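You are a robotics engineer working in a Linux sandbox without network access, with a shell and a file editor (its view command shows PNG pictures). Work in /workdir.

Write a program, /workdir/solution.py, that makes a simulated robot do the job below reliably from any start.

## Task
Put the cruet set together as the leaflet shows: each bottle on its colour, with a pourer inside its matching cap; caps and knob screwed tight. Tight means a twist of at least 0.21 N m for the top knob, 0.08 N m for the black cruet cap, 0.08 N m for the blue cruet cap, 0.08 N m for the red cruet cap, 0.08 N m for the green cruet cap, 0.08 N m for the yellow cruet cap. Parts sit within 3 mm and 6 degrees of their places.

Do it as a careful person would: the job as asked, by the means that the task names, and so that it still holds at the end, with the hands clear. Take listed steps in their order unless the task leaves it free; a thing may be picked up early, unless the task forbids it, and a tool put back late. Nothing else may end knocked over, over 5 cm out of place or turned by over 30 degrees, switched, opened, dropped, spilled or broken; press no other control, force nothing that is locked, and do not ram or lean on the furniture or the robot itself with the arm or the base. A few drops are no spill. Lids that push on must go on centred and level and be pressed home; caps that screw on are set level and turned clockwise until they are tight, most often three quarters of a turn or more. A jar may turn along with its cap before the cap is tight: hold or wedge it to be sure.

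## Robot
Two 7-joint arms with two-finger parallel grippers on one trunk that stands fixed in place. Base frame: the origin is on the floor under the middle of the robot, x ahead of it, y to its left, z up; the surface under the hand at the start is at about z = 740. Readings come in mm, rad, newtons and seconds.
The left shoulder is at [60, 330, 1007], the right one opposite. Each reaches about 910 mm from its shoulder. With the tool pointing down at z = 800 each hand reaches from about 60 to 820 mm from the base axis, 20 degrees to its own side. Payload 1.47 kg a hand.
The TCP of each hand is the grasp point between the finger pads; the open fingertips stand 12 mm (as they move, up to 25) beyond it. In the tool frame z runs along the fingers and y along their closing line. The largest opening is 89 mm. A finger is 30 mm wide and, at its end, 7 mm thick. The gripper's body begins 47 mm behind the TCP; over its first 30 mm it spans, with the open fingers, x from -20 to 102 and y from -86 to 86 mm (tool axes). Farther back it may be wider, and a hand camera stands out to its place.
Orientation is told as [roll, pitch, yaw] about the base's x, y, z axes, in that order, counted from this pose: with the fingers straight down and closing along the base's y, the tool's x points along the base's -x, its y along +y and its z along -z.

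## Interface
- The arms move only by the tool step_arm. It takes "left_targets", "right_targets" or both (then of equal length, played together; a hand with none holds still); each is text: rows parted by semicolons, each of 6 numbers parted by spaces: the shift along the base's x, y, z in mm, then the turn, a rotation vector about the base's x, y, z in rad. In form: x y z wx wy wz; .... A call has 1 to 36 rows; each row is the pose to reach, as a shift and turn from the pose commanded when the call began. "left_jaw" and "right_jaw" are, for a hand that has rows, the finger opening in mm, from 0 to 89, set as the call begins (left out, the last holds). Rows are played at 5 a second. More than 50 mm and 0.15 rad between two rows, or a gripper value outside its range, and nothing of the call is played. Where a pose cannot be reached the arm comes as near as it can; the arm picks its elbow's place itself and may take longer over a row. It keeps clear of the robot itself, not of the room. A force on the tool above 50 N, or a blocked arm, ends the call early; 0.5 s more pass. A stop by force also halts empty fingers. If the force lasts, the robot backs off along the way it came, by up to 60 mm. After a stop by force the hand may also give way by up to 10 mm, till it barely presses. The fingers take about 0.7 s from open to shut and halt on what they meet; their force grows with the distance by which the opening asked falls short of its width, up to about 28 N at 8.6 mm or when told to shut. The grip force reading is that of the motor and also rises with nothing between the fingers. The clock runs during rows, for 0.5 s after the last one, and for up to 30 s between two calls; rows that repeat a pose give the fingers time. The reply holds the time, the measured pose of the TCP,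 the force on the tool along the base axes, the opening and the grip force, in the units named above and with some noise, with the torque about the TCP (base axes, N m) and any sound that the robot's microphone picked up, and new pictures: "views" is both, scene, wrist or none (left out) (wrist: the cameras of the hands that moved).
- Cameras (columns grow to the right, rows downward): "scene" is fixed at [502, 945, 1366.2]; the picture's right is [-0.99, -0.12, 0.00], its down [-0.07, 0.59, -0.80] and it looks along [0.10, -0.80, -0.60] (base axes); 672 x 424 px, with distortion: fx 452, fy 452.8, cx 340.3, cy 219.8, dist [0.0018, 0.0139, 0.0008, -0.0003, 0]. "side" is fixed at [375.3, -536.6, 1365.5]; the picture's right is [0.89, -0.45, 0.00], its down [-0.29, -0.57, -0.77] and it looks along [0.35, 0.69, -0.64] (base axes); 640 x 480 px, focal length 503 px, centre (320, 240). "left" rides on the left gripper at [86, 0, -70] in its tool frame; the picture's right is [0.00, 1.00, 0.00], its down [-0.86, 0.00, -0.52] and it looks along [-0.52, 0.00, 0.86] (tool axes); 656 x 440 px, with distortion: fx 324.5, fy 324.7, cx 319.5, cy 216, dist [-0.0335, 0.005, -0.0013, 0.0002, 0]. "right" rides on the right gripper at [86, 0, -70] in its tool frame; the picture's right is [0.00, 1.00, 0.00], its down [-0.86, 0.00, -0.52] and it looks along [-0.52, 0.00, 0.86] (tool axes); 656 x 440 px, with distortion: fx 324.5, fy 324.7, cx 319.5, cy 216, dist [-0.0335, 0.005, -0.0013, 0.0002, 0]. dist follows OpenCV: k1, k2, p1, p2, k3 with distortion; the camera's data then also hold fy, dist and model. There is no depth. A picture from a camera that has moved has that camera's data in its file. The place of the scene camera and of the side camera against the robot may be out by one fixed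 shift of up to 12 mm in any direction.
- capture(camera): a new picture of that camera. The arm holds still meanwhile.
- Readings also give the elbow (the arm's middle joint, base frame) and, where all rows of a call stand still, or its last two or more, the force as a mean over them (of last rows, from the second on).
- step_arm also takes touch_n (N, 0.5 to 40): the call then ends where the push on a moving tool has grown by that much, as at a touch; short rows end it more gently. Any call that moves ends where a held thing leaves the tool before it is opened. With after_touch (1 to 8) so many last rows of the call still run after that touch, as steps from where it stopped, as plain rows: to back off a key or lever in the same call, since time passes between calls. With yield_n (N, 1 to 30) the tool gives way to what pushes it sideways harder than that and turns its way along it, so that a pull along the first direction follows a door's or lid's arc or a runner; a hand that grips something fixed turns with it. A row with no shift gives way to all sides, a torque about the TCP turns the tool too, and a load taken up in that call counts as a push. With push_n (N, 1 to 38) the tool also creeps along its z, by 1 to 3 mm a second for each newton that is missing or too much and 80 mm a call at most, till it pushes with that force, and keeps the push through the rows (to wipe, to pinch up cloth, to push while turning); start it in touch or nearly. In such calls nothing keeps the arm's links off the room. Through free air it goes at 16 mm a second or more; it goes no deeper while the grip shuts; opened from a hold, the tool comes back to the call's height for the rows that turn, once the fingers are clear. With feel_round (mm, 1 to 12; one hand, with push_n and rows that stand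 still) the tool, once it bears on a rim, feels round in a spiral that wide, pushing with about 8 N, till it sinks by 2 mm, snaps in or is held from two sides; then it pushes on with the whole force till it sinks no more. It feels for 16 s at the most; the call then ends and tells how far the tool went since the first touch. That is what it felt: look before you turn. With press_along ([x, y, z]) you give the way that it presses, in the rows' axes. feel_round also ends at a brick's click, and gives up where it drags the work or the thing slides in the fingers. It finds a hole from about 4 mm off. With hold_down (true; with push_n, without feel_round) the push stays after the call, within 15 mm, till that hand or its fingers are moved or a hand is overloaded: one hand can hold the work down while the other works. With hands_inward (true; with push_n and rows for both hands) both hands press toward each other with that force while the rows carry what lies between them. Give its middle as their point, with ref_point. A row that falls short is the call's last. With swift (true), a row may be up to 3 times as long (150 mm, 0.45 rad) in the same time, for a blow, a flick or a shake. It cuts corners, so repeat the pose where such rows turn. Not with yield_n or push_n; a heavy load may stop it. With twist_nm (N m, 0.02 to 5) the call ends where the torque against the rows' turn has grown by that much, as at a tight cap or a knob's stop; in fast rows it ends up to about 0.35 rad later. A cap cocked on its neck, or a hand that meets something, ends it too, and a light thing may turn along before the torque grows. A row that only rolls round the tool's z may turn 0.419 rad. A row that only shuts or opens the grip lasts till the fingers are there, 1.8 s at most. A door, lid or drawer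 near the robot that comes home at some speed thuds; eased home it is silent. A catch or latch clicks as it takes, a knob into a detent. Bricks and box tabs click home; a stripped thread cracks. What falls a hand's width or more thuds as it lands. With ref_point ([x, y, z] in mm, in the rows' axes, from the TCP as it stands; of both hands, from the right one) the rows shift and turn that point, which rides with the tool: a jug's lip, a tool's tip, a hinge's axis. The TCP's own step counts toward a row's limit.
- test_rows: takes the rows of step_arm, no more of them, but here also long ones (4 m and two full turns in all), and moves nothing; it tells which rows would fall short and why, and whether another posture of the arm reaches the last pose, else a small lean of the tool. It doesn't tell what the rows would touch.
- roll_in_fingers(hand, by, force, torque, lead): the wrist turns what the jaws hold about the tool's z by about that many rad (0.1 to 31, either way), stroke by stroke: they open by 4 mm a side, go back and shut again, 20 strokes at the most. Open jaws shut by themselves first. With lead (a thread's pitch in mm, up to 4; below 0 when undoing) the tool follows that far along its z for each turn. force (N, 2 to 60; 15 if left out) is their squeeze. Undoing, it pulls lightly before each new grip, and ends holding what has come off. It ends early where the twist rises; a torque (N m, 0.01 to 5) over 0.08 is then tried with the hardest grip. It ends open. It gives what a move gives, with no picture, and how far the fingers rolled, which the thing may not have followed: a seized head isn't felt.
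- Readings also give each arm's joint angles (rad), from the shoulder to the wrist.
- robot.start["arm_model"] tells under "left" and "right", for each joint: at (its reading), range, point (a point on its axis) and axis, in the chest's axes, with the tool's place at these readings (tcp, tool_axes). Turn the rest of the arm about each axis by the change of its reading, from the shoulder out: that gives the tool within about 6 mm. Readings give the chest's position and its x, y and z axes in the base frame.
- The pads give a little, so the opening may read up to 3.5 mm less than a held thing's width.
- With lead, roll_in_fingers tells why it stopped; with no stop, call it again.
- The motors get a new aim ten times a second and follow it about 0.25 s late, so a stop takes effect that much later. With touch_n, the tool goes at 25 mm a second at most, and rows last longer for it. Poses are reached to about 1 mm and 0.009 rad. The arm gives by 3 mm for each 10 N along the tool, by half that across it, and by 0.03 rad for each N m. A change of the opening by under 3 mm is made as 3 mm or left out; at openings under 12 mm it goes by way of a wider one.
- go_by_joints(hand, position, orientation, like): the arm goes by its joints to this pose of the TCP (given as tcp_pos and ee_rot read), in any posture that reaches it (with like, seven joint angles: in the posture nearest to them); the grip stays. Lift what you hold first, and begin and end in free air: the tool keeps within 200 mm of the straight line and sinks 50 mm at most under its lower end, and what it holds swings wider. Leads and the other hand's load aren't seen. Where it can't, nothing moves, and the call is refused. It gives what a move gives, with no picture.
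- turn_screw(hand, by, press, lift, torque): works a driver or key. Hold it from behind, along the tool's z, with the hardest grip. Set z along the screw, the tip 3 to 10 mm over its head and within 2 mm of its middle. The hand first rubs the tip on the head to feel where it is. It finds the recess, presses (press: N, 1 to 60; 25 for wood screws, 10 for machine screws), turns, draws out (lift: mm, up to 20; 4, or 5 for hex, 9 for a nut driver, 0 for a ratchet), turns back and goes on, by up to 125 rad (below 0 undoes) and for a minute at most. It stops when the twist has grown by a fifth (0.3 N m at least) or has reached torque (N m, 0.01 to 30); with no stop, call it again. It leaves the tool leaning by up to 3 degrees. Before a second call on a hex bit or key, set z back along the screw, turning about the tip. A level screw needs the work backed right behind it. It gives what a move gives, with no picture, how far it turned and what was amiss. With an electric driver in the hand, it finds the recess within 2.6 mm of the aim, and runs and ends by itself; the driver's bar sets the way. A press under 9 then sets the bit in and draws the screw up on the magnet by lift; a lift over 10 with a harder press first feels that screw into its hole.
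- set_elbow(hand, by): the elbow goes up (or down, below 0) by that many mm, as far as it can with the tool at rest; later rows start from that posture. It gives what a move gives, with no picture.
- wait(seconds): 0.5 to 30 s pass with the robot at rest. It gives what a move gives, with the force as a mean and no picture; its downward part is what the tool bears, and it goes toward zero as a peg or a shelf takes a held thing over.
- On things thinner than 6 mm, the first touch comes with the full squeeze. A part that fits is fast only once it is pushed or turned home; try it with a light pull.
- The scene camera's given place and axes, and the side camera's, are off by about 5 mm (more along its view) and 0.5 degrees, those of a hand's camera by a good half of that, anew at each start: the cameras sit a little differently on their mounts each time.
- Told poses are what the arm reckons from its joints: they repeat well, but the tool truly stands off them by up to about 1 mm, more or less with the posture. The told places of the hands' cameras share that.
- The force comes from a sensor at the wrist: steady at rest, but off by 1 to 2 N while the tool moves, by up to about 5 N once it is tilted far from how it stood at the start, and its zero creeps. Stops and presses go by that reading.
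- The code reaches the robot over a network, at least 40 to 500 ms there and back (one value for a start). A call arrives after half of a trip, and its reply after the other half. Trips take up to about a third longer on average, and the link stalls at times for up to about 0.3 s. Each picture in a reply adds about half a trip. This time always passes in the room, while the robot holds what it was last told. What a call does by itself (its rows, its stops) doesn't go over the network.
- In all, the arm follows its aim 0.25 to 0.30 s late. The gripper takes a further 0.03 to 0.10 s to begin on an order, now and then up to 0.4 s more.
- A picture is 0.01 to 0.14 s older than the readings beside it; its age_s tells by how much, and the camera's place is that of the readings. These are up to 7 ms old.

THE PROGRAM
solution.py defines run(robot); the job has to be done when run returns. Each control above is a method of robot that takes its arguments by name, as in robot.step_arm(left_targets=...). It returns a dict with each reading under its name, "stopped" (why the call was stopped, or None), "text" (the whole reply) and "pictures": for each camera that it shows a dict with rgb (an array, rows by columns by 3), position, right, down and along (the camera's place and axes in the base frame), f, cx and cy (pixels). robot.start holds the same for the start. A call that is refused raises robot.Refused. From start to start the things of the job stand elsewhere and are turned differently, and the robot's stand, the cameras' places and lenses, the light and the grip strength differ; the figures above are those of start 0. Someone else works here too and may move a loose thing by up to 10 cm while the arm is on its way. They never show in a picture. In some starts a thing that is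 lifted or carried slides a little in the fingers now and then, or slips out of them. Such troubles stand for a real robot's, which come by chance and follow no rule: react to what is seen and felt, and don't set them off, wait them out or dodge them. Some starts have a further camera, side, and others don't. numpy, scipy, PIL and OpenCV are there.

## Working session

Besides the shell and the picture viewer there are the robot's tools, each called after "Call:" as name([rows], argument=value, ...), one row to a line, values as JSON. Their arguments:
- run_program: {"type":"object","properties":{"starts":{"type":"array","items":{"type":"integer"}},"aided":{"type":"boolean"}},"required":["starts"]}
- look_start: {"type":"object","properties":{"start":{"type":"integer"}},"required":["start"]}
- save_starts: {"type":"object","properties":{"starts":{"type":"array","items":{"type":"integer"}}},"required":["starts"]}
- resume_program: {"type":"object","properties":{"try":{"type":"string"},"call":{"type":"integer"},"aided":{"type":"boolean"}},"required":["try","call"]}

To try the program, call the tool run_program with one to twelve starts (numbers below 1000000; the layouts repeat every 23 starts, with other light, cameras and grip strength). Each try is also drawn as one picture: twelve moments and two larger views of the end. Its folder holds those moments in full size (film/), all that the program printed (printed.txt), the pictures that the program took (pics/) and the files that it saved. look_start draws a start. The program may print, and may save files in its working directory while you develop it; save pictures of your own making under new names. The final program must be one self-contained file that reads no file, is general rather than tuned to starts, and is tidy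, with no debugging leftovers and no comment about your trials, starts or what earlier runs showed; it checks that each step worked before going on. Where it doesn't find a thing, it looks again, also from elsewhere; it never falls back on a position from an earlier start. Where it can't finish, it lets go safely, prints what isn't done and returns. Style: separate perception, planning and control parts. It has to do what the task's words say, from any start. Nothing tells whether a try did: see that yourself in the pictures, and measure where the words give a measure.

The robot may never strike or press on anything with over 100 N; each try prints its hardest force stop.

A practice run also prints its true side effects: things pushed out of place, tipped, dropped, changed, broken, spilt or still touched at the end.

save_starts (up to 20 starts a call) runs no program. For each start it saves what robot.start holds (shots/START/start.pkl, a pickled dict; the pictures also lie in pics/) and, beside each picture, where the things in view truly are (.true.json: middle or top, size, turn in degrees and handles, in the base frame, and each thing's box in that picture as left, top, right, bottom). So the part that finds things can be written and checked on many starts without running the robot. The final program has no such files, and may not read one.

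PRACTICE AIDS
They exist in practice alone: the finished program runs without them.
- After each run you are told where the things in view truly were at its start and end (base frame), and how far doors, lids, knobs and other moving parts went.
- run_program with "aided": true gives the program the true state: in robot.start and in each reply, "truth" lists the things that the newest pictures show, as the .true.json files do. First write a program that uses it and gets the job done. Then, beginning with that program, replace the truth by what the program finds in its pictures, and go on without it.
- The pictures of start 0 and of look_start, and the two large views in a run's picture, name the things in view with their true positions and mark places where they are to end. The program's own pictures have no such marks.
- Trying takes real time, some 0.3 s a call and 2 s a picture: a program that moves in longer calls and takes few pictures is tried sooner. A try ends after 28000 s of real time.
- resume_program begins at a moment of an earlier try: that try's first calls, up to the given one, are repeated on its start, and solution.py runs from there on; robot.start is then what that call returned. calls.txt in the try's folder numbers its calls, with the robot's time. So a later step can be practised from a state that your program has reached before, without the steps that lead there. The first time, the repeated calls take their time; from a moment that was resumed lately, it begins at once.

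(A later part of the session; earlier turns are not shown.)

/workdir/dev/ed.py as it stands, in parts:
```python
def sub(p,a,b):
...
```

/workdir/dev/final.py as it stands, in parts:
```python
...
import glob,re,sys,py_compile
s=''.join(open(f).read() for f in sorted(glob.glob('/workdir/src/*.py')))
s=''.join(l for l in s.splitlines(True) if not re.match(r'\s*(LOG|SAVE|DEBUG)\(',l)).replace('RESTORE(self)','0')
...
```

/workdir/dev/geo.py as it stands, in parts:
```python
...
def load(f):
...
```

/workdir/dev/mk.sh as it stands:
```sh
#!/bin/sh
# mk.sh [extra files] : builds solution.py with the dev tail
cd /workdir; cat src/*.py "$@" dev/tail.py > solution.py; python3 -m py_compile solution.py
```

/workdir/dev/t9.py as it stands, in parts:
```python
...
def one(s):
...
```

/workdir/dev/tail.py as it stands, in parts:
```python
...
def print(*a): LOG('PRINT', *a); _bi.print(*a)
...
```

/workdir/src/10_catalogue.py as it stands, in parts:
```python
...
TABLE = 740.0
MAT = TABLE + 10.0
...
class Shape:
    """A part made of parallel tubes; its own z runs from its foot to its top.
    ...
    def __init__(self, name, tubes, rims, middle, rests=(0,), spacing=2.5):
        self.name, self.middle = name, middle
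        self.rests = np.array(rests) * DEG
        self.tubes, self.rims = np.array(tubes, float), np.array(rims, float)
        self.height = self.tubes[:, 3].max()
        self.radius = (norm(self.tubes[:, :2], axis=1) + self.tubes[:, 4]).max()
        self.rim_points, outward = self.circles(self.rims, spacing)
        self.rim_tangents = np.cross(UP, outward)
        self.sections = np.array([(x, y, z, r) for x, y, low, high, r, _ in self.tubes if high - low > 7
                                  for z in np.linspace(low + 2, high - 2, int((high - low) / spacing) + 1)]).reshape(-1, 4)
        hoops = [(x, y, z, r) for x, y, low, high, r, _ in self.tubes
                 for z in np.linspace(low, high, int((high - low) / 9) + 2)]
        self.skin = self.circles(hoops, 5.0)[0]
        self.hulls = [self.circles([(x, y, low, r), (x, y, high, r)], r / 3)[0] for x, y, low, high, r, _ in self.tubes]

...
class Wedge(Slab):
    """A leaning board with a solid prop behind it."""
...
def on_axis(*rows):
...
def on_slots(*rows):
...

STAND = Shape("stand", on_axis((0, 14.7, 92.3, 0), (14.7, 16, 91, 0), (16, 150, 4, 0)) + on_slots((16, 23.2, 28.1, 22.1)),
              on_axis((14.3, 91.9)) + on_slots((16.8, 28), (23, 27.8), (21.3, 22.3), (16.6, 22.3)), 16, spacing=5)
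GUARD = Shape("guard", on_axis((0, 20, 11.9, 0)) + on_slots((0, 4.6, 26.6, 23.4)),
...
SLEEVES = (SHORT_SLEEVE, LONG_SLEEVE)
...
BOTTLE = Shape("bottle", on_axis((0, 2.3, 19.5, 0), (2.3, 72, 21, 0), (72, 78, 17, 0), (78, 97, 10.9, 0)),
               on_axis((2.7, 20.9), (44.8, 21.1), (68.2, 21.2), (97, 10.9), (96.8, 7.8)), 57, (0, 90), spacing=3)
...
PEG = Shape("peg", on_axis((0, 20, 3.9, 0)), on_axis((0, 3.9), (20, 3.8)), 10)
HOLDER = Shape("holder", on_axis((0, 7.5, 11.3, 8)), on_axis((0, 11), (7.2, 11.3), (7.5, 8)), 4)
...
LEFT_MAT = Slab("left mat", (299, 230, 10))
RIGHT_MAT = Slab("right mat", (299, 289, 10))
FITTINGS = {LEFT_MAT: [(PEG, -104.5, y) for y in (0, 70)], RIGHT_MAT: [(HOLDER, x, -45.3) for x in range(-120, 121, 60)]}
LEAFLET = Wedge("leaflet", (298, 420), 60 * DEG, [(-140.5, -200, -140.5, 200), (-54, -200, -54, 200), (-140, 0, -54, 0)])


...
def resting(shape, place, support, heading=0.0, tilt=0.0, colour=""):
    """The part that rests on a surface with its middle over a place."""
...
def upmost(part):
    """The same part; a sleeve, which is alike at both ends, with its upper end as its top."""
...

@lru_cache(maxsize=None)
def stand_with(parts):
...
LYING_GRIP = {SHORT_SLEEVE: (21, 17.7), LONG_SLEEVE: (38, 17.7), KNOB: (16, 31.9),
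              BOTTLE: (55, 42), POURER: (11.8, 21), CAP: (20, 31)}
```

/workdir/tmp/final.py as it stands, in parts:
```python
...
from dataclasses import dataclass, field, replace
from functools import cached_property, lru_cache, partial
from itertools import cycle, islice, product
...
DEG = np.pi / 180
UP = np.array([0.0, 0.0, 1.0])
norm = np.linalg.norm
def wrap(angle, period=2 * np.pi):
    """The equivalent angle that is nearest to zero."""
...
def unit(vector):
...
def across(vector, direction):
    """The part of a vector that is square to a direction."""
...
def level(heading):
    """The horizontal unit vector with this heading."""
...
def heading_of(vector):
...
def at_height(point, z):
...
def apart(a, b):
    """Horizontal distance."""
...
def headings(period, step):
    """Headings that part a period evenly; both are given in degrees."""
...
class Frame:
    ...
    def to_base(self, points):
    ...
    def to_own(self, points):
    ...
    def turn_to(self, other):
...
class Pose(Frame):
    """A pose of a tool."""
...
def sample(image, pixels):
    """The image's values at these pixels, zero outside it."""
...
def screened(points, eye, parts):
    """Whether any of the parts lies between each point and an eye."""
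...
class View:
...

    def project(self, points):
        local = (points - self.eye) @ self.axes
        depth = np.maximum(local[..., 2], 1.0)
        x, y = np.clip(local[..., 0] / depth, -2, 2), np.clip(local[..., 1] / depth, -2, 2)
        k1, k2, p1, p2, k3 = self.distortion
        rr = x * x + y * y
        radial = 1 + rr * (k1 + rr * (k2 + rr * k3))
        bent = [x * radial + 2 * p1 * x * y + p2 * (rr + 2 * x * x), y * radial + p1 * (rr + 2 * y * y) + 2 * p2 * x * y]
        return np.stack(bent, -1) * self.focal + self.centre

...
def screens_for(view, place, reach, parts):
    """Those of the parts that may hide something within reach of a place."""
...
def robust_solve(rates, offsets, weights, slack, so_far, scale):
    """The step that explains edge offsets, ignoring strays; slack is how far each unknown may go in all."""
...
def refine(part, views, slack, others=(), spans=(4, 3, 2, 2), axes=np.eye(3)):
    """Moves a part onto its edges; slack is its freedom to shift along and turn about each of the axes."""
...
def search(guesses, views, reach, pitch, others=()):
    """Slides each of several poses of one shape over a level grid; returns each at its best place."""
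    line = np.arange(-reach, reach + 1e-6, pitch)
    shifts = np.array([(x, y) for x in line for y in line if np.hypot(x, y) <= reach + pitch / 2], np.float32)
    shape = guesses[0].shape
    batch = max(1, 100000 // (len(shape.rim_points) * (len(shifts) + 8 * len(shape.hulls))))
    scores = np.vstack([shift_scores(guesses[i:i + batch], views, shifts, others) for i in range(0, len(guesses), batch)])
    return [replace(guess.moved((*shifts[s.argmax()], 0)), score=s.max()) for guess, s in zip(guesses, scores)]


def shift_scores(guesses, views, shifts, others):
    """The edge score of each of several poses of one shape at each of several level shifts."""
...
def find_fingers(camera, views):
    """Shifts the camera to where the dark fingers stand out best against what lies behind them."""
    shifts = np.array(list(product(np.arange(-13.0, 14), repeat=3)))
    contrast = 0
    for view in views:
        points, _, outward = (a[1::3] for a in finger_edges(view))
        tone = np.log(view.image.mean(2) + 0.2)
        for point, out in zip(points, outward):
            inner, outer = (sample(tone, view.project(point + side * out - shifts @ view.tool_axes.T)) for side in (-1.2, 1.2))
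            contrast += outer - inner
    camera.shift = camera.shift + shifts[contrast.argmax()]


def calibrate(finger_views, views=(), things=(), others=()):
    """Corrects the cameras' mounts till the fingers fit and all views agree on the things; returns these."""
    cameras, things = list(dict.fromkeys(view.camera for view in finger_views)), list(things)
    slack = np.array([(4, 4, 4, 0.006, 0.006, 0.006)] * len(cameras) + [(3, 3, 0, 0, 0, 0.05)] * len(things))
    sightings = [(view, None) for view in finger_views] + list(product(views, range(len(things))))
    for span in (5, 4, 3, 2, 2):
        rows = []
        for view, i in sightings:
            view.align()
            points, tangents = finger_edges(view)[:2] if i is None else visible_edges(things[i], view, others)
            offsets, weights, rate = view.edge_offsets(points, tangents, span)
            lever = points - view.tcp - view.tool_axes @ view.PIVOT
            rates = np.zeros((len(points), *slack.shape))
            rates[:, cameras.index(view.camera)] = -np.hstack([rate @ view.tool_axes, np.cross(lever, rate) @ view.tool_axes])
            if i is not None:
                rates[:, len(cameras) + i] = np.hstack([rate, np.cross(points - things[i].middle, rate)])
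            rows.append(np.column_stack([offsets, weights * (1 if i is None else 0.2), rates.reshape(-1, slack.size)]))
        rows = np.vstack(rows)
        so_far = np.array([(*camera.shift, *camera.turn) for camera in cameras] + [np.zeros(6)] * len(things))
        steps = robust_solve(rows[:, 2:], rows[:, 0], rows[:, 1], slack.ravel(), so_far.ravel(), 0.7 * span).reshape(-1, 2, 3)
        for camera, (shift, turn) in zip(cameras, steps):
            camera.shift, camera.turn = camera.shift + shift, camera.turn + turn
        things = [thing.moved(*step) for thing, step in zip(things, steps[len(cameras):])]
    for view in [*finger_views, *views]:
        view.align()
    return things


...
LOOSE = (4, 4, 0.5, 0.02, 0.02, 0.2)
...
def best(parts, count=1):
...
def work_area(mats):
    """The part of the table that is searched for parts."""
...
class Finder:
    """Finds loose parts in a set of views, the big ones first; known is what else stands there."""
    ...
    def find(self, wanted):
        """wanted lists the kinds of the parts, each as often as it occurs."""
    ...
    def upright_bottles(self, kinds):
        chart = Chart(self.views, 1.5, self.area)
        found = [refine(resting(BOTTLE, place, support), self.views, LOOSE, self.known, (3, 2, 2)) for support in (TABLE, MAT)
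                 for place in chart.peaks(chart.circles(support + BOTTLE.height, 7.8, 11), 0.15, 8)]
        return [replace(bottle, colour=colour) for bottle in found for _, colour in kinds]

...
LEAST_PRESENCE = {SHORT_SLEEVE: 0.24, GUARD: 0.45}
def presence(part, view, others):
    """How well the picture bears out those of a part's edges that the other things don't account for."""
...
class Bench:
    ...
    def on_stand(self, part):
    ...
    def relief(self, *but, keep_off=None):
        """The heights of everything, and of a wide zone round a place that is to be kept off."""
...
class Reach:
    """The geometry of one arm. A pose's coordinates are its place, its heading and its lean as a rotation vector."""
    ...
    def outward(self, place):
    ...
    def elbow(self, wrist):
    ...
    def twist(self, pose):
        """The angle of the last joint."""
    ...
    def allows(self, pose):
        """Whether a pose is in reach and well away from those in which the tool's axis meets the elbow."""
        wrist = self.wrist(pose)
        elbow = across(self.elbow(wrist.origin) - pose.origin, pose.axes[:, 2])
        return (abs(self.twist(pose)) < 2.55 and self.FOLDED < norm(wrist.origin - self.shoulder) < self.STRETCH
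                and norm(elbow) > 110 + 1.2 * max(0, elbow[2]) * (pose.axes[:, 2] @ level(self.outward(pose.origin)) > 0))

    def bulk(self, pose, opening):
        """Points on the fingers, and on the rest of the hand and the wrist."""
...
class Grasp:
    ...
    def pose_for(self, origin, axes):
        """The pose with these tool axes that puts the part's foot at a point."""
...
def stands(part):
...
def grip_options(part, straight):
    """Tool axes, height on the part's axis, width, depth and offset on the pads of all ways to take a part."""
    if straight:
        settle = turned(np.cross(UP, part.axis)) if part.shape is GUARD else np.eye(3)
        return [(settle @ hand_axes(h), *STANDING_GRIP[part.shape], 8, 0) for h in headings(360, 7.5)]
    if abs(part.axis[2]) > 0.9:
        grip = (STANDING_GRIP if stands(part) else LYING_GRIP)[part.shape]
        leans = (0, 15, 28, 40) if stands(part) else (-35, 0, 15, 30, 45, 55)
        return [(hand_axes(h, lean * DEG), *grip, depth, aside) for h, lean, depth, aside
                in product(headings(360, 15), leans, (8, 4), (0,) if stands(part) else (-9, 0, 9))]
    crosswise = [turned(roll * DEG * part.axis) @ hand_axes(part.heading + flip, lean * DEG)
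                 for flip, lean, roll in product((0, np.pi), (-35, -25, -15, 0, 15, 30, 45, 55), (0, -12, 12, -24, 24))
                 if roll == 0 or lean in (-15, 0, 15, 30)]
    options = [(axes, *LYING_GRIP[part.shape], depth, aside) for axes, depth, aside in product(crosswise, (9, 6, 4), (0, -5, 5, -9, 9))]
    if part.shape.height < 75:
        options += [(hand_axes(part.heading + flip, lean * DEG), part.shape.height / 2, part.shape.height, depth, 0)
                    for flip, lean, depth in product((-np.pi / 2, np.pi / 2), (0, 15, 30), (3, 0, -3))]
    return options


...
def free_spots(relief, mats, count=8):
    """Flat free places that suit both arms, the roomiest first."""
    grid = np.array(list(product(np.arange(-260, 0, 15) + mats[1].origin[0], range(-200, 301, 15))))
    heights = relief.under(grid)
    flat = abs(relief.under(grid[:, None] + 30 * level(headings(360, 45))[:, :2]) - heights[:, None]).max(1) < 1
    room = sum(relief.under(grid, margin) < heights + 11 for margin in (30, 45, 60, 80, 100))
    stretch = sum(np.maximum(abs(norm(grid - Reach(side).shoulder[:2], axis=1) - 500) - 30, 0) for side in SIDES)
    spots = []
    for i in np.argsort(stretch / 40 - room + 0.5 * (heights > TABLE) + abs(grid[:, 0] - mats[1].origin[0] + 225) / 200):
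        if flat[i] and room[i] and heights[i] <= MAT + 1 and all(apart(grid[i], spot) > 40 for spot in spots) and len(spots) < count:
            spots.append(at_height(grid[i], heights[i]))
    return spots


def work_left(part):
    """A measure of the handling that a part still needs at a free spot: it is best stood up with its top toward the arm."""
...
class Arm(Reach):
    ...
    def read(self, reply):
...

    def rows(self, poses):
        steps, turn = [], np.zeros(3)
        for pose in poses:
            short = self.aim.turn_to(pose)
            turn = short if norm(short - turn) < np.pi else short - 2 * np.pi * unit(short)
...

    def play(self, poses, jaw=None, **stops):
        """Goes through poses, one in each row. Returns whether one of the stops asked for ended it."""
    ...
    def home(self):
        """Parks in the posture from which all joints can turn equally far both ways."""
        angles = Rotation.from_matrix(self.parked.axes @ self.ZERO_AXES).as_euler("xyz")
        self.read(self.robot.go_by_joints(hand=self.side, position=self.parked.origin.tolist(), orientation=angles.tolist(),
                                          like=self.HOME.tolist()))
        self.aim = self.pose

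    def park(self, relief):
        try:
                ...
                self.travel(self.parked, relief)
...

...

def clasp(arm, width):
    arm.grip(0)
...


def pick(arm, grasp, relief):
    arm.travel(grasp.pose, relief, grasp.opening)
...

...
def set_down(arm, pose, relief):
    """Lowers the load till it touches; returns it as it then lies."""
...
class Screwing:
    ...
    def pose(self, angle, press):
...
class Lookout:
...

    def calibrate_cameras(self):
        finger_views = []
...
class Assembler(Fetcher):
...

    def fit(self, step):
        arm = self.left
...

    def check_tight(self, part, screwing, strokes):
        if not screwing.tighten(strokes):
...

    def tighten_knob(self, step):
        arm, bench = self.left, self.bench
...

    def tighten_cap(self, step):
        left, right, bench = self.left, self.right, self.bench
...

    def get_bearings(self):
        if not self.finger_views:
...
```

```bash
cd /workdir; rm -rf tmp/src_old; cp -r src tmp/src_old; cat > tmp/e.py <<'EOF'
import glob,re
E={
('00',117):'''origin = after.to_base(before.to_own(self.origin))
return replace(self, origin=origin, axes=after.axes @ before.axes.T @ self.axes)''',
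('10',92):'''tangents = [np.tile((b - a) / norm(b - a), (len(p), 1)) for p, (a, b) in zip(points, ends)]
return np.vstack(points), np.vstack(tangents)''',
('10',132):'''STAND = Shape("stand",
              on_axis((0, 14.7, 92.3, 0), (14.7, 16, 91, 0), (16, 150, 4, 0)) + on_slots((16, 23.2, 28.1, 22.1)),''',
('10',152):'''FITTINGS = {LEFT_MAT: [(PEG, -104.5, y) for y in (0, 70)],
            RIGHT_MAT: [(HOLDER, x, -45.3) for x in range(-120, 121, 60)]}''',
('10',153):'''LEAFLET = Wedge("leaflet", (298, 420), 60 * DEG,
                [(-140.5, -200, -140.5, 200), (-54, -200, -54, 200), (-140, 0, -54, 0)])''',
('20',105):'''bent = [x * radial + 2 * p1 * x * y + p2 * (rr + 2 * x * x),
        y * radial + p1 * (rr + 2 * y * y) + 2 * p2 * x * y]''',
('20',219):'''turn_rate = np.cross(points - part.middle, rate)
rows.append(np.column_stack([offsets, weights, rate @ axes, turn_rate @ axes]))''',
('20',235):'''scores = np.vstack([shift_scores(guesses[i:i + batch], views, shifts, others)
                    for i in range(0, len(guesses), batch)])''',
('20',249):'''screens = screens_for(view, guesses[0].middle, shape.radius + shape.height / 2, others)
seen = ~screened(points, view.eye, screens)''',
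('25',30):'''inner, outer = (sample(tone, view.project(point + side * out - shifts @ view.tool_axes.T))
                for side in (-1.2, 1.2))''',
('25',48):'''mount_rates = np.hstack([rate @ view.tool_axes, np.cross(lever, rate) @ view.tool_axes])
rates[:, cameras.index(view.camera)] = -mount_rates''',
('25',54):'''steps = robust_solve(rows[:, 2:], rows[:, 0], rows[:, 1], slack.ravel(), so_far.ravel(), 0.7 * span)
steps = steps.reshape(-1, 2, 3)''',
('30',66):'''size = tuple(np.rint(2 * shape.half[1::-1] / chart.pitch).astype(int))
fit = cv2.blur(like, size, borderType=cv2.BORDER_CONSTANT)''',
('30',90):'''depths = [-(abs(mat.to_own(at_height(place, 0)))[:2] - mat.shape.half[:2]).max() for mat in mats]
inside = max(depths, default=-np.inf)''',
('30',183):'''guesses = [resting(shape, place, support, heading, tilt, colour) for heading in turns]
found += best(search(guesses, views, reach, pitch, others), 2)''',
('30',242):'''found = [refine(resting(BOTTLE, place, support), self.views, LOOSE, self.known, (3, 2, 2))
         for support in (TABLE, MAT)''',
('35',28):'''found = best(search(guesses, [view], 1, 1.0, others))[0]
return refine(found, [view], (0.5, 0.5, 3, 0.02, 0.02, 0.1), others, (3, 2, 2))''',
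('35',47):'''close = (norm(gap, axis=2) < 9) & (abs((gap * known_normals).sum(2)) < 4)
alike = close & (abs(normals @ known_normals.T) > 0.85)''',
('35',67):'''fitted = [self.on_stand(part) for part in self.fitted if part not in but]
things = [self.leaflet, self.stand, *self.loose, *fitted]''',
('40',41):'''kernel = cv2.getStructuringElement((cv2.MORPH_CROSS, cv2.MORPH_RECT)[m % 2], (3, 3))
heights = cv2.dilate(heights, kernel)''',
('40',82):'''aside = np.sqrt(self.UPPER_ARM ** 2 - along ** 2)
return self.shoulder + along * span / length + aside * unit(across(UP, span))''',
('40',90):'''axes = np.column_stack([-side, np.cross(pointing, side), -pointing])
return Pose(pose.origin - 247 * pointing + 76 * side, axes)''',
('40',121):'''openings = [load.width] if load else [20, 89]
points = np.vstack(points + [np.vstack(self.bulk(pose, opening)) for opening in openings])''',
('40',205):'''options = [(axes, *LYING_GRIP[part.shape], depth, aside)
           for axes, depth, aside in product(crosswise, (9, 6, 4), (0, -5, 5, -9, 9))]''',
('40',242):'''for i in np.argsort(cost):''',
('40',243):'''if flat[i] and room[i] and heights[i] <= MAT + 1 and all(apart(grid[i], spot) > 40 for spot in spots):''',
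('40',249):'''"""How much handling a part still needs at a free spot; it is best stood up with its top toward the arm."""''',
('40',252):'''period = np.pi if part.shape in SLEEVES else 2 * np.pi
away = abs(wrap(heading_of(-part.axis) - Reach("left").outward(part.origin), period))''',
('40',311):'''gains = work_left(after) < work_left(part) - 1 or apart(after.middle, part.middle) > 30
if gains and (rank < 3 or not stands(after)):''',
('45',27):'''merit = 4 * seen - norm(ray) / 100 - 0.3 * norm(like.turn_to(pose)) - (lean / 35) ** 3
options.append((merit, unit(axes @ ray), pose))''',
('50',20):'''vectors = (np.array(reply[f"{self.side}_{name}"], float) for name in names)
position, angles, self.force, self.torque, self.joints, elbow = vectors''',
('50',22):'''self.opening, self.squeeze = reply[f"{self.side}_width"], reply[f"{self.side}_grip_force"]
self.elbow_height = elbow[2]''',
('50',66):'''"""In free air: notes the force, and draws the reckoned commanded pose a little toward the measured one."""''',
('50',88):'''"""Whether the arm can travel to these poses in turn, each with the load given beside it, and right itself."""''',
('55',33):'''shifts = [radius * level(heading) for radius in (0.5, 0.9) for heading in headings(360, 45)]
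arm.play([*map(pushing.moved, shifts), pushing])''',
('60',72):'''finder = Finder(views, [stand, bench.leaflet], bench.mats, work_area(bench.mats))
bench.loose = [upmost(part) for part in finder.find(wanted)]''',
('60',125):'''shows = presence(seen, view, bench.things()) > LEAST_PRESENCE[step.shape]
if shows and norm(seen.origin - seat.origin) < 4:''',
('60',157):'''"""The best grasp that an arm can carry out, and a pose to let go at, or None if the part can go to its seat."""''',
('60',170):'''"""Looks closely at a part and picks it up. Returns it in the left hand, or set down in a better way.''',
('60',251):'''release = arm.load.pose_for(bench.work_spot, pose.axes)
stand = set_down(arm, release, bench.relief(bench.stand, *bench.fitted))''',
}
for f in glob.glob('src/*.py'):
    L=open(f).read().split('\n')
    for (k,n),new in E.items():
        if f.startswith('src/'+k):
            assert len(L[n-1])>120,(k,n); ind=re.match(' *',L[n-1])[0]
            L[n-1]='\n'.join(ind+l for l in new.split('\n'))
    open(f,'w').write('\n'.join(L))
exec(open('/workdir/dev/ed.py').read())
sub('src/00_head.py','lru_cache, partial','lru_cache')
sub('src/10_catalogue.py','''        self.sections = np.array([(x, y, z, r) for x, y, low, high, r, _ in self.tubes if high - low > 7
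                                  for z in np.linspace(low + 2, high - 2, int((high - low) / spacing) + 1)]).reshape(-1, 4)
''','''        sections = [(x, y, z, r) for x, y, low, high, r, _ in self.tubes if high - low > 7
                    for z in np.linspace(low + 2, high - 2, int((high - low) / spacing) + 1)]
        self.sections = np.array(sections).reshape(-1, 4)
''')
sub('src/40_planning.py','''        return (abs(self.twist(pose)) < 2.55 and''','''        leans_out = pose.axes[:, 2] @ level(self.outward(pose.origin)) > 0
        return (abs(self.twist(pose)) < 2.55 and''')
sub('src/40_planning.py','''max(0, elbow[2]) * (pose.axes[:, 2] @ level(self.outward(pose.origin)) > 0))''','''max(0, elbow[2]) * leans_out)''')
sub('src/40_planning.py','''    spots = []
''','''    cost = stretch / 40 - room + 0.5 * (heights > TABLE) + abs(grid[:, 0] - mats[1].origin[0] + 225) / 200
    spots = []
''')
sub('src/40_planning.py','''    return spots
''','''    return spots[:count]
''')
sub('src/50_arm.py','''        self.read(self.robot.go_by_joints(hand=self.side, position=self.parked.origin.tolist(), orientation=angles.tolist(),
                                          like=self.HOME.tolist()))''','''        self.read(self.robot.go_by_joints(hand=self.side, position=self.parked.origin.tolist(),
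                                          orientation=angles.tolist(), like=self.HOME.tolist()))''')
def doc(f,head,text):
    s=open(f).read(); assert s.count(head)==1,head; i=s.index(head); ind=' '*(i-s.rfind('\n',0,i)-1+4); j=s.index('\n',i)+1
    open(f,'w').write(s[:j]+ind+'"""'+text+'"""\n'+s[j:])
doc('src/55_skills.py','def pick(','Goes to a part and grips it; the hand then has it as its load.')
doc('src/55_skills.py','def clasp(','Shuts the fingers and checks that they hold something of this width.')
doc('src/20_views.py','def project(','The pixels at which points show.')
doc('src/50_arm.py','def rows(','Poses as the targets of a call, counted from the commanded pose.')
doc('src/50_arm.py','def park(','Takes the hand to its own side, clear of the work and of the other arm.')
doc('src/60_job.py','def calibrate_cameras(',"Learns from each hand's own fingers how its camera sits, and from the bare table its colour cast.")
doc('src/60_job.py','def fit(','Puts a part in its seat; a knob or a cap is also started on its thread.')
doc('src/60_job.py','def check_tight(','Tightens a knob or a cap, and checks by its torque and by its height that it is home.')
doc('src/60_job.py','def tighten_knob(','Screws the knob tight while the right hand holds the stand.')
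doc('src/60_job.py','def tighten_cap(','Screws a cap tight while the right hand holds its bottle.')
doc('src/60_job.py','def get_bearings(','Frees the hands and finds everything, at the outset and after a setback.')
s=open('src/60_job.py').read().replace('check_tight','screw_home'); open('src/60_job.py','w').write(s)
EOF
python3 tmp/e.py && python3 dev/final.py tmp/final.py && python3 dev/unused.py; cat dev/t9.py
```

```text
2323 lines []
unused ['_']
speckle {'view'}
guards {'kinds'}
Counter({110: 80, 120: 12})
[]
['__init__', '__init__', '__init__', '__init__', 'guards', 'upright_bottles', 'painted_parts', '__init__', 'elbow', '__init__', 'read', '__init__']
exec(open('/workdir/dev/lib.py').read())
cv2.setNumThreads(1)
def one(s):
    S,cams,V=setup(s); T=[time.time()]; CANDS.clear()
    *mats,leaf=cams['fixed']; st=find_stand(V); T.append(time.time())
    F=Finder(V,[st,leaf],mats,work_area(mats)).find(KINDS); T.append(time.time())
    rej=[c for c in best(CANDS,99) if c not in F and c.score>.17 and not any(overlap(c,f) and f.score>c.score+.12 for f in F) and not any(c.shape is f.shape and c.colour==f.colour and norm(c.middle-f.middle)<12 for f in F)]
    pickle.dump([(p.shape.name,p.origin,p.axes,p.colour) for p in mats+[leaf,st]+F],open(f'/workdir/data/found{s}.pkl','wb'))
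    bad=[t['name']+str(t['centre'])+str(t['tilt']) for t in truths(S) if shape_of(t) not in (None,STAND,GUARD) and not any(f.shape is shape_of(t) and norm(f.along(f.shape.height/2)-t['centre'])<3.5 and (abs(f.tilt/DEG-t['tilt'])<8) for f in F)]
    return '%d n=%d t=%s low %s\n   rej %s BAD %s'%(s,len(F),np.diff(T).round(),' '.join(map(brief,best(F,99)[-3:])),' '.join(map(brief,rej[:3])),bad)
from multiprocessing import Pool
with Pool(2) as p:
    for r in p.imap(one,[int(a) for a in sys.argv[1:]] or ALL): print(r)
```

```bash
cd /workdir; dev/mk.sh; python3 -c "print([s%23 for s in [1000,1001,1002,1003,1004,1005,1006,1012,1014,1016]])"
```

```text
[11, 12, 13, 14, 15, 16, 17, 0, 2, 4]
```

Call:
run_program(starts=[1000,1001,1002,1003,1004,1005,1006,1012,1014,1016])

```text
start 1000: the program ran to its end; ended at 2338 s after 1132 calls; force stops 0; side effects: none; picture: runs/036_start1000/film.png
truly, at the start (base frame, mm): cruet stand middle [707.0, 108.0, 815.0], turned 170.0 degrees; short sleeve middle [675.0, 455.0, 768.0], turned 112.0 degrees; long sleeve middle [576.0, 440.0, 783.0], turned 74.0 degrees; ring guard middle [699.0, 345.0, 760.0], turned -90.0 degrees; black banded cruet middle [715.0, -145.0, 798.0], turned -90.0 degrees; pourer middle [811.0, -237.0, 763.0], turned 19.0 degrees; blue banded cruet middle [601.0, -63.0, 798.0], turned -145.0 degrees; pourer middle [704.0, -237.0, 763.0], turned 149.0 degrees; red banded cruet middle [753.0, -53.0, 798.0], turned 89.0 degrees; pourer middle [665.0, -220.0, 763.0], turned -90.0 degrees; green banded cruet middle [530.0, -287.0, 798.0], turned -21.0 degrees; pourer middle [658.0, -152.0, 763.0], turned 39.0 degrees; yellow banded cruet middle [665.0, -70.0, 798.0], turned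 -90.0 degrees; pourer middle [538.0, -175.0, 763.0], turned -144.0 degrees; top knob middle [560.0, 275.0, 763.0], turned 90.0 degrees; black cruet cap middle [754.0, -231.0, 766.0], turned 83.0 degrees
truly, at the end (base frame, mm): cruet stand middle [427.0, 97.0, 815.0], turned -139.0 degrees; short sleeve middle [427.0, 97.0, 774.0], turned 143.0 degrees; long sleeve middle [427.0, 96.0, 845.0], turned 99.0 degrees; ring guard middle [421.0, 94.0, 802.0], turned -67.0 degrees; black banded cruet middle [388.0, 139.0, 804.0], turned -161.0 degrees; pourer middle [388.0, 139.0, 855.0], turned 9.0 degrees; blue banded cruet middle [375.0, 73.0, 804.0], turned -173.0 degrees; pourer middle [456.0, 147.0, 855.0], turned -114.0 degrees; red banded cruet middle [433.0, 39.0, 804.0], turned -172.0 degrees; pourer middle [485.0, 84.0, 855.0], turned -4.0 degrees; green banded cruet middle [485.0, 85.0, 804.0], turned 81.0 degrees; pourer middle [434.0, 39.0, 855.0], turned 135.0 degrees; yellow banded cruet middle [457.0, 147.0, 804.0], turned -3.0 degrees; pourer middle [375.0, 73.0, 855.0], turned -165.0 degrees; top knob middle [427.0, 97.0, 891.0], turned 108.0 degrees; black cruet cap middle [388.0, 139.0, 857.0], turned 94.0 degrees
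Setback on trying to fit the black bottle: the black bottle slipped
The cruet set is assembled.

start 1001: the program ran to its end; ended at 2670 s after 1109 calls; force stops 0; side effects: none; picture: runs/036_start1001/film.png
truly, at the start (base frame, mm): cruet stand middle [585.0, 150.0, 815.0], turned -90.0 degrees; short sleeve middle [492.0, 484.0, 768.0], turned -90.0 degrees; long sleeve middle [509.0, 549.0, 773.0], turned 20.0 degrees; ring guard middle [674.0, 357.0, 760.0], turned -15.0 degrees; black banded cruet middle [642.0, -73.0, 798.0], turned 147.0 degrees; pourer middle [514.0, -128.0, 763.0], turned -171.0 degrees; blue banded cruet middle [557.0, 7.0, 798.0], turned 92.0 degrees; pourer middle [591.0, -139.0, 763.0], turned -5.0 degrees; red banded cruet middle [740.0, 91.0, 788.0], turned 178.0 degrees; pourer middle [633.0, -180.0, 763.0], turned 3.0 degrees; green banded cruet middle [565.0, -95.0, 798.0], turned -90.0 degrees; pourer middle [707.0, -162.0, 763.0], turned 65.0 degrees; yellow banded cruet middle [649.0, 9.0, 798.0], turned 26.0 degrees; pourer middle [550.0, -239.0, 763.0], turned -68.0 degrees; top knob middle [510.0, 325.0, 763.0], turned 90.0 degrees; black cruet cap middle [732.0, -48.0, 766.0], turned -35.0 degrees
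truly, at the end (base frame, mm): cruet stand middle [402.0, 153.0, 815.0], turned -67.0 degrees; short sleeve middle [402.0, 153.0, 774.0], turned -111.0 degrees; long sleeve middle [402.0, 153.0, 845.0], turned 106.0 degrees; ring guard middle [403.0, 148.0, 802.0], turned 6.0 degrees; black banded cruet middle [349.0, 130.0, 804.0], turned 177.0 degrees; pourer middle [408.0, 95.0, 855.0], turned 163.0 degrees; blue banded cruet middle [408.0, 95.0, 804.0], turned 57.0 degrees; pourer middle [460.0, 140.0, 855.0], turned 65.0 degrees; red banded cruet middle [460.0, 140.0, 804.0], turned -166.0 degrees; pourer middle [363.0, 197.0, 855.0], turned 25.0 degrees; green banded cruet middle [432.0, 204.0, 804.0], turned -42.0 degrees; pourer middle [350.0, 130.0, 855.0], turned 110.0 degrees; yellow banded cruet middle [363.0, 198.0, 804.0], turned 32.0 degrees; pourer middle [432.0, 204.0, 855.0], turned 9.0 degrees; top knob middle [402.0, 153.0, 891.0], turned 84.0 degrees; black cruet cap middle [349.0, 130.0, 857.0], turned 18.0 degrees
The cruet set is assembled.

start 1002: the program ran to its end; ended at 3184 s after 1399 calls; force stops 0; side effects: none; picture: runs/036_start1002/film.png
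truly, at the start (base frame, mm): cruet stand middle [585.0, 100.0, 815.0], turned -90.0 degrees; short sleeve middle [446.0, 302.0, 749.0], turned -94.0 degrees; long sleeve middle [538.0, 504.0, 749.0], turned -1.0 degrees; ring guard middle [694.0, 315.0, 760.0], turned -84.0 degrees; black banded cruet middle [470.0, -134.0, 798.0], turned 8.0 degrees; pourer middle [730.0, -292.0, 763.0], turned -73.0 degrees; blue banded cruet middle [548.0, -35.0, 798.0], turned -17.0 degrees; pourer middle [774.0, -233.0, 753.0], turned -174.0 degrees; red banded cruet middle [727.0, 117.0, 788.0], turned 135.0 degrees; pourer middle [593.0, -209.0, 763.0], turned -67.0 degrees; green banded cruet middle [541.0, -117.0, 798.0], turned 76.0 degrees; pourer middle [635.0, -208.0, 763.0], turned 113.0 degrees; yellow banded cruet middle [615.0, -70.0, 798.0], turned -90.0 degrees; pourer middle [610.0, -156.0, 763.0], turned -51.0 degrees; top knob middle [510.0, 275.0, 763.0], turned 90.0 degrees; black cruet cap middle [688.0, -157.0, 766.0], turned -147.0 degrees
truly, at the end (base frame, mm): cruet stand middle [422.0, 98.0, 815.0], turned -67.0 degrees; short sleeve middle [422.0, 98.0, 774.0], turned 64.0 degrees; long sleeve middle [422.0, 98.0, 845.0], turned 144.0 degrees; ring guard middle [417.0, 96.0, 802.0], turned -66.0 degrees; black banded cruet middle [370.0, 76.0, 804.0], turned -82.0 degrees; pourer middle [384.0, 142.0, 855.0], turned -18.0 degrees; blue banded cruet middle [428.0, 40.0, 804.0], turned -12.0 degrees; pourer middle [370.0, 76.0, 855.0], turned -157.0 degrees; red banded cruet middle [480.0, 85.0, 804.0], turned 99.0 degrees; pourer middle [480.0, 85.0, 855.0], turned -31.0 degrees; green banded cruet middle [453.0, 149.0, 804.0], turned 128.0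 degrees; pourer middle [453.0, 149.0, 855.0], turned -159.0 degrees; yellow banded cruet middle [385.0, 142.0, 804.0], turned -76.0 degrees; pourer middle [428.0, 40.0, 855.0], turned -41.0 degrees; top knob middle [422.0, 98.0, 891.0], turned 83.0 degrees; black cruet cap middle [370.0, 76.0, 857.0], turned -90.0 degrees
Setback on trying to fit the long sleeve: the long sleeve slipped
Setback on trying to fit the blue bottle: the blue bottle slipped
Setback on trying to fit the black bottle: the black bottle was not found
Setback on trying to fit the black bottle: the black bottle slipped
Setback on trying to fit the pourer: the pourer slipped
The cruet set is assembled.

start 1003: the program ran to its end; ended at 2366 s after 1053 calls; force stops 0; side effects: none; picture: runs/036_start1003/film.png
truly, at the start (base frame, mm): cruet stand middle [515.0, 312.0, 815.0], turned 96.0 degrees; short sleeve middle [557.0, 486.0, 768.0], turned 88.0 degrees; long sleeve middle [426.0, 583.0, 749.0], turned -89.0 degrees; ring guard middle [623.0, 638.0, 760.0], turned 90.0 degrees; black banded cruet middle [687.0, 47.0, 798.0], turned 105.0 degrees; pourer middle [623.0, 90.0, 763.0], turned 136.0 degrees; blue banded cruet middle [515.0, 130.0, 798.0], turned -90.0 degrees; pourer middle [798.0, 37.0, 750.0], turned 106.0 degrees; red banded cruet middle [747.0, 348.0, 788.0], turned -121.0 degrees; pourer middle [499.0, -46.0, 763.0], turned 41.0 degrees; green banded cruet middle [559.0, 20.0, 798.0], turned 28.0 degrees; pourer middle [517.0, 77.0, 763.0], turned 121.0 degrees; yellow banded cruet middle [622.0, 161.0, 798.0], turned 135.0 degrees; pourer middle [573.0, 92.0, 763.0], turned -5.0 degrees; top knob middle [655.0, 464.0, 763.0], turned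 175.0 degrees; black cruet cap middle [784.0, -107.0, 755.0], turned 90.0 degrees
truly, at the end (base frame, mm): cruet stand middle [425.0, 321.0, 815.0], turned 149.0 degrees; short sleeve middle [425.0, 320.0, 774.0], turned 118.0 degrees; long sleeve middle [425.0, 321.0, 845.0], turned -59.0 degrees; ring guard middle [430.0, 319.0, 802.0], turned 77.0 degrees; black banded cruet middle [456.0, 371.0, 804.0], turned -152.0 degrees; pourer middle [482.0, 306.0, 855.0], turned 141.0 degrees; blue banded cruet middle [386.0, 366.0, 804.0], turned 17.0 degrees; pourer middle [456.0, 371.0, 855.0], turned 78.0 degrees; red banded cruet middle [372.0, 299.0, 804.0], turned -74.0 degrees; pourer middle [429.0, 264.0, 855.0], turned 119.0 degrees; green banded cruet middle [430.0, 264.0, 804.0], turned 109.0 degrees; pourer middle [387.0, 366.0, 855.0], turned -121.0 degrees; yellow banded cruet middle [482.0, 306.0, 804.0], turned 131.0 degrees; pourer middle [371.0, 299.0, 855.0], turned 57.0 degrees; top knob middle [425.0, 321.0, 891.0], turned -156.0 degrees; black cruet cap middle [456.0, 371.0, 857.0], turned -129.0 degrees
The cruet set is assembled.

start 1004: the program ran to its end; ended at 2070 s after 1048 calls; force stops 0; side effects: none; picture: runs/036_start1004/film.png
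truly, at the start (base frame, mm): cruet stand middle [585.0, 250.0, 815.0], turned -90.0 degrees; short sleeve middle [640.0, 606.0, 768.0], turned -18.0 degrees; long sleeve middle [520.0, 599.0, 783.0], turned -178.0 degrees; ring guard middle [675.0, 460.0, 760.0], turned 102.0 degrees; black banded cruet middle [633.0, 8.0, 798.0], turned -134.0 degrees; pourer middle [437.0, 2.0, 750.0], turned 82.0 degrees; blue banded cruet middle [515.0, 80.0, 798.0], turned -90.0 degrees; pourer middle [499.0, 1.0, 763.0], turned 135.0 degrees; red banded cruet middle [732.0, 196.0, 788.0], turned 4.0 degrees; pourer middle [639.0, -90.0, 763.0], turned 117.0 degrees; green banded cruet middle [565.0, 5.0, 798.0], turned -90.0 degrees; pourer middle [712.0, -30.0, 763.0], turned 22.0 degrees; yellow banded cruet middle [624.0, 114.0, 798.0], turned -58.0 degrees; pourer middle [755.0, -9.0, 763.0], turned -130.0 degrees; top knob middle [510.0, 425.0, 763.0], turned 90.0 degrees; black cruet cap middle [560.0, -122.0, 766.0], turned 36.0 degrees
truly, at the end (base frame, mm): cruet stand middle [424.0, 253.0, 815.0], turned -67.0 degrees; short sleeve middle [424.0, 253.0, 774.0], turned -13.0 degrees; long sleeve middle [424.0, 252.0, 845.0], turned 170.0 degrees; ring guard middle [430.0, 252.0, 802.0], turned 76.0 degrees; black banded cruet middle [372.0, 230.0, 804.0], turned -96.0 degrees; pourer middle [372.0, 231.0, 855.0], turned 57.0 degrees; blue banded cruet middle [430.0, 196.0, 804.0], turned -138.0 degrees; pourer middle [430.0, 196.0, 855.0], turned 95.0 degrees; red banded cruet middle [482.0, 239.0, 804.0], turned 1.0 degrees; pourer middle [482.0, 239.0, 855.0], turned 154.0 degrees; green banded cruet middle [454.0, 304.0, 804.0], turned -38.0 degrees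; pourer middle [454.0, 304.0, 855.0], turned 80.0 degrees; yellow banded cruet middle [386.0, 295.0, 804.0], turned -83.0 degrees; pourer middle [386.0, 296.0, 855.0], turned -139.0 degrees; top knob middle [424.0, 253.0, 891.0], turned 73.0 degrees; black cruet cap middle [372.0, 230.0, 857.0], turned 97.0 degrees
Setback on trying to fit the pourer: the pourer slipped
The cruet set is assembled.

start 1005: the program ran to its end; ended at 2356 s after 1023 calls; force stops 0; side effects: none; picture: runs/036_start1005/film.png
truly, at the start (base frame, mm): cruet stand middle [605.0, 200.0, 815.0], turned -94.0 degrees; short sleeve middle [546.0, 468.0, 768.0], turned 22.0 degrees; long sleeve middle [620.0, 574.0, 773.0], turned 145.0 degrees; ring guard middle [672.0, 429.0, 760.0], turned 179.0 degrees; black banded cruet middle [639.0, -41.0, 798.0], turned -10.0 degrees; pourer middle [720.0, -66.0, 763.0], turned -82.0 degrees; blue banded cruet middle [515.0, 30.0, 798.0], turned -90.0 degrees; pourer middle [490.0, -161.0, 763.0], turned -116.0 degrees; red banded cruet middle [741.0, 93.0, 788.0], turned -95.0 degrees; pourer middle [515.0, -120.0, 763.0], turned 159.0 degrees; green banded cruet middle [496.0, -34.0, 798.0], turned -44.0 degrees; pourer middle [593.0, -92.0, 763.0], turned -150.0 degrees; yellow banded cruet middle [651.0, 27.0, 798.0], turned -55.0 degrees; pourer middle [646.0, -113.0, 763.0], turned 4.0 degrees; top knob middle [510.0, 375.0, 763.0], turned 90.0 degrees; black cruet cap middle [538.0, -204.0, 766.0], turned 86.0 degrees
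truly, at the end (base frame, mm): cruet stand middle [422.0, 202.0, 815.0], turned -67.0 degrees; short sleeve middle [422.0, 202.0, 774.0], turned 19.0 degrees; long sleeve middle [423.0, 203.0, 845.0], turned 139.0 degrees; ring guard middle [426.0, 207.0, 802.0], turned 149.0 degrees; black banded cruet middle [370.0, 180.0, 804.0], turned 39.0 degrees; pourer middle [370.0, 180.0, 855.0], turned -30.0 degrees; blue banded cruet middle [428.0, 144.0, 804.0], turned -150.0 degrees; pourer middle [480.0, 189.0, 855.0], turned -62.0 degrees; red banded cruet middle [480.0, 189.0, 804.0], turned -80.0 degrees; green banded cruet middle [453.0, 253.0, 804.0], turned 22.0 degrees; pourer middle [453.0, 253.0, 855.0], turned -93.0 degrees; yellow banded cruet middle [383.0, 247.0, 804.0], turned -72.0 degrees; top knob middle [422.0, 202.0, 891.0], turned 71.0 degrees; black cruet cap middle [370.0, 180.0, 857.0], turned 158.0 degrees; blue cruet cap middle [428.0, 144.0, 857.0], turned 175.0 degrees; red cruet cap middle [480.0, 189.0, 857.0], turned 177.0 degrees
The cruet set is assembled.

start 1006: the program ran to its end; ended at 2532 s after 1103 calls; force stops 0; side effects: none; picture: runs/036_start1006/film.png
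truly, at the start (base frame, mm): cruet stand middle [585.0, 150.0, 815.0], turned -90.0 degrees; short sleeve middle [535.0, 370.0, 768.0], turned -142.0 degrees; long sleeve middle [472.0, 387.0, 783.0], turned -22.0 degrees; ring guard middle [629.0, 495.0, 760.0], turned -169.0 degrees; black banded cruet middle [654.0, -95.0, 798.0], turned -124.0 degrees; pourer middle [639.0, -147.0, 763.0], turned 176.0 degrees; blue banded cruet middle [549.0, 11.0, 798.0], turned 42.0 degrees; pourer middle [555.0, -170.0, 763.0], turned -90.0 degrees; red banded cruet middle [729.0, 157.0, 788.0], turned -27.0 degrees; pourer middle [492.0, -56.0, 763.0], turned -166.0 degrees; green banded cruet middle [538.0, -111.0, 798.0], turned 64.0 degrees; pourer middle [795.0, -221.0, 750.0], turned 81.0 degrees; yellow banded cruet middle [650.0, -20.0, 798.0], turned 66.0 degrees; pourer middle [694.0, -172.0, 763.0], turned 126.0 degrees; top knob middle [510.0, 325.0, 763.0], turned 90.0 degrees; black cruet cap middle [757.0, -118.0, 766.0], turned 104.0 degrees
truly, at the end (base frame, mm): cruet stand middle [402.0, 151.0, 815.0], turned -67.0 degrees; short sleeve middle [402.0, 151.0, 774.0], turned -154.0 degrees; long sleeve middle [402.0, 151.0, 845.0], turned -8.0 degrees; ring guard middle [404.0, 155.0, 802.0], turned 149.0 degrees; black banded cruet middle [349.0, 128.0, 804.0], turned -78.0 degrees; pourer middle [431.0, 202.0, 855.0], turned -106.0 degrees; blue banded cruet middle [407.0, 93.0, 804.0], turned -69.0 degrees; pourer middle [460.0, 138.0, 855.0], turned -38.0 degrees; red banded cruet middle [460.0, 138.0, 804.0], turned -35.0 degrees; pourer middle [407.0, 93.0, 855.0], turned 109.0 degrees; green banded cruet middle [431.0, 202.0, 804.0],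 turned 117.0 degrees; pourer middle [349.0, 129.0, 855.0], turned -100.0 degrees; yellow banded cruet middle [363.0, 195.0, 804.0], turned 89.0 degrees; pourer middle [363.0, 195.0, 855.0], turned 141.0 degrees; top knob middle [402.0, 151.0, 891.0], turned 73.0 degrees; black cruet cap middle [349.0, 128.0, 857.0], turned 148.0 degrees
The cruet set is assembled.

start 1012: the program ran to its end; ended at 2335 s after 1065 calls; force stops 0; side effects: none; picture: runs/036_start1012/film.png
truly, at the start (base frame, mm): cruet stand middle [645.0, 214.0, 815.0], turned 3.0 degrees; short sleeve middle [483.0, 530.0, 768.0], turned -117.0 degrees; long sleeve middle [553.0, 571.0, 773.0], turned -62.0 degrees; ring guard middle [678.0, 412.0, 760.0], turned -87.0 degrees; black banded cruet middle [690.0, -69.0, 798.0], turned -43.0 degrees; pourer middle [456.0, -80.0, 753.0], turned -46.0 degrees; blue banded cruet middle [509.0, 32.0, 798.0], turned -87.0 degrees; pourer middle [748.0, -162.0, 763.0], turned -131.0 degrees; red banded cruet middle [683.0, 34.0, 798.0], turned 61.0 degrees; pourer middle [601.0, -48.0, 763.0], turned -7.0 degrees; green banded cruet middle [560.0, -164.0, 798.0], turned -109.0 degrees; pourer middle [797.0, -61.0, 750.0], turned 154.0 degrees; yellow banded cruet middle [606.0, 63.0, 798.0], turned -41.0 degrees; pourer middle [762.0, -102.0, 763.0], turned -141.0 degrees; top knob middle [510.0, 375.0, 763.0], turned 90.0 degrees; black cruet cap middle [441.0, -179.0, 755.0], turned -83.0 degrees
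truly, at the end (base frame, mm): cruet stand middle [421.0, 212.0, 815.0], turned 77.0 degrees; short sleeve middle [421.0, 211.0, 774.0], turned -98.0 degrees; long sleeve middle [421.0, 211.0, 845.0], turned -12.0 degrees; ring guard middle [416.0, 210.0, 802.0], turned -68.0 degrees; black banded cruet middle [479.0, 198.0, 804.0], turned 9.0 degrees; pourer middle [452.0, 261.0, 855.0], turned 46.0 degrees; blue banded cruet middle [452.0, 262.0, 804.0], turned -15.0 degrees; pourer middle [426.0, 154.0, 855.0], turned -22.0 degrees; red banded cruet middle [383.0, 256.0, 804.0], turned 103.0 degrees; pourer middle [383.0, 256.0, 855.0], turned 29.0 degrees; green banded cruet middle [369.0, 190.0, 804.0], turned -19.0 degrees; pourer middle [479.0, 198.0, 855.0], turned 113.0 degrees; yellow banded cruet middle [426.0, 154.0, 804.0], turned 21.0 degrees; pourer middle [369.0, 189.0, 855.0], turned -46.0 degrees; top knob middle [421.0, 212.0, 891.0], turned 134.0 degrees; black cruet cap middle [479.0, 198.0, 857.0], turned 50.0 degrees
The cruet set is assembled.

start 1014: the program ran to its end; ended at 2273 s after 1067 calls; force stops 0; side effects: none; picture: runs/036_start1014/film.png
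truly, at the start (base frame, mm): cruet stand middle [593.0, 252.0, 815.0], turned -93.0 degrees; short sleeve middle [455.0, 640.0, 758.0], turned -13.0 degrees; long sleeve middle [534.0, 625.0, 773.0], turned 49.0 degrees; ring guard middle [667.0, 568.0, 760.0], turned 180.0 degrees; black banded cruet middle [665.0, 5.0, 798.0], turned -90.0 degrees; pourer middle [805.0, -3.0, 750.0], turned -69.0 degrees; blue banded cruet middle [542.0, 76.0, 798.0], turned 77.0 degrees; pourer middle [434.0, -30.0, 750.0], turned 146.0 degrees; red banded cruet middle [739.0, 191.0, 788.0], turned -148.0 degrees; pourer middle [636.0, -48.0, 763.0], turned -34.0 degrees; green banded cruet middle [565.0, 5.0, 798.0], turned -90.0 degrees; pourer middle [722.0, -19.0, 763.0], turned -59.0 degrees; yellow banded cruet middle [624.0, 108.0, 798.0], turned -58.0 degrees; pourer middle [710.0, -67.0, 763.0], turned 92.0 degrees; top knob middle [510.0, 425.0, 763.0], turned 90.0 degrees; black cruet cap middle [441.0, -135.0, 755.0], turned 96.0 degrees
truly, at the end (base frame, mm): cruet stand middle [422.0, 244.0, 815.0], turned -67.0 degrees; short sleeve middle [423.0, 244.0, 774.0], turned -36.0 degrees; long sleeve middle [422.0, 244.0, 845.0], turned 45.0 degrees; ring guard middle [426.0, 249.0, 802.0], turned 149.0 degrees; black banded cruet middle [370.0, 221.0, 804.0], turned -57.0 degrees; pourer middle [370.0, 221.0, 855.0], turned -170.0 degrees; blue banded cruet middle [429.0, 186.0, 804.0], turned -9.0 degrees; pourer middle [384.0, 287.0, 855.0], turned 131.0 degrees; red banded cruet middle [480.0, 231.0, 804.0], turned -126.0 degrees; pourer middle [429.0, 185.0, 855.0], turned -119.0 degrees; green banded cruet middle [452.0, 295.0, 804.0], turned -33.0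 degrees; pourer middle [480.0, 231.0, 855.0], turned -13.0 degrees; yellow banded cruet middle [384.0, 287.0, 804.0], turned -83.0 degrees; top knob middle [422.0, 244.0, 891.0], turned 85.0 degrees; black cruet cap middle [370.0, 221.0, 857.0], turned 152.0 degrees; blue cruet cap middle [429.0, 186.0, 857.0], turned 110.0 degrees
The cruet set is assembled.

start 1016: the program ran to its end; ended at 2302 s after 1075 calls; force stops 0; side effects: none; picture: runs/036_start1016/film.png
truly, at the start (base frame, mm): cruet stand middle [591.0, 159.0, 815.0], turned -85.0 degrees; short sleeve middle [629.0, 529.0, 749.0], turned 178.0 degrees; long sleeve middle [581.0, 524.0, 773.0], turned -65.0 degrees; ring guard middle [649.0, 395.0, 760.0], turned -90.0 degrees; black banded cruet middle [665.0, -86.0, 798.0], turned -88.0 degrees; pourer middle [742.0, -210.0, 763.0], turned 177.0 degrees; blue banded cruet middle [554.0, 14.0, 798.0], turned 10.0 degrees; pourer middle [708.0, -147.0, 763.0], turned -51.0 degrees; red banded cruet middle [745.0, 103.0, 788.0], turned -92.0 degrees; pourer middle [458.0, -137.0, 753.0], turned -173.0 degrees; green banded cruet middle [511.0, -94.0, 798.0], turned 101.0 degrees; pourer middle [653.0, -148.0, 763.0], turned -155.0 degrees; yellow banded cruet middle [644.0, 1.0, 798.0], turned 49.0 degrees; pourer middle [590.0, -107.0, 763.0], turned -4.0 degrees; top knob middle [510.0, 325.0, 763.0], turned 90.0 degrees; black cruet cap middle [438.0, -73.0, 755.0], turned -78.0 degrees
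truly, at the end (base frame, mm): cruet stand middle [403.0, 153.0, 815.0], turned -67.0 degrees; short sleeve middle [403.0, 153.0, 774.0], turned -140.0 degrees; long sleeve middle [403.0, 153.0, 845.0], turned -58.0 degrees; ring guard middle [400.0, 157.0, 802.0], turned -140.0 degrees; black banded cruet middle [351.0, 130.0, 804.0], turned -66.0 degrees; pourer middle [352.0, 130.0, 855.0], turned -157.0 degrees; blue banded cruet middle [409.0, 95.0, 804.0], turned -31.0 degrees; pourer middle [365.0, 197.0, 855.0], turned -30.0 degrees; red banded cruet middle [461.0, 140.0, 804.0], turned -96.0 degrees; pourer middle [409.0, 95.0, 855.0], turned 173.0 degrees; green banded cruet middle [434.0, 203.0, 804.0], turned 162.0 degrees; pourer middle [434.0, 203.0, 855.0], turned -38.0 degrees; yellow banded cruet middle [365.0, 197.0, 804.0], turned 31.0 degrees; pourer middle [461.0, 139.0, 855.0], turned -5.0 degrees; top knob middle [403.0, 153.0, 891.0], turned 66.0 degrees; black cruet cap middle [351.0, 130.0, 857.0], turned -149.0 degrees
The cruet set is assembled.
```

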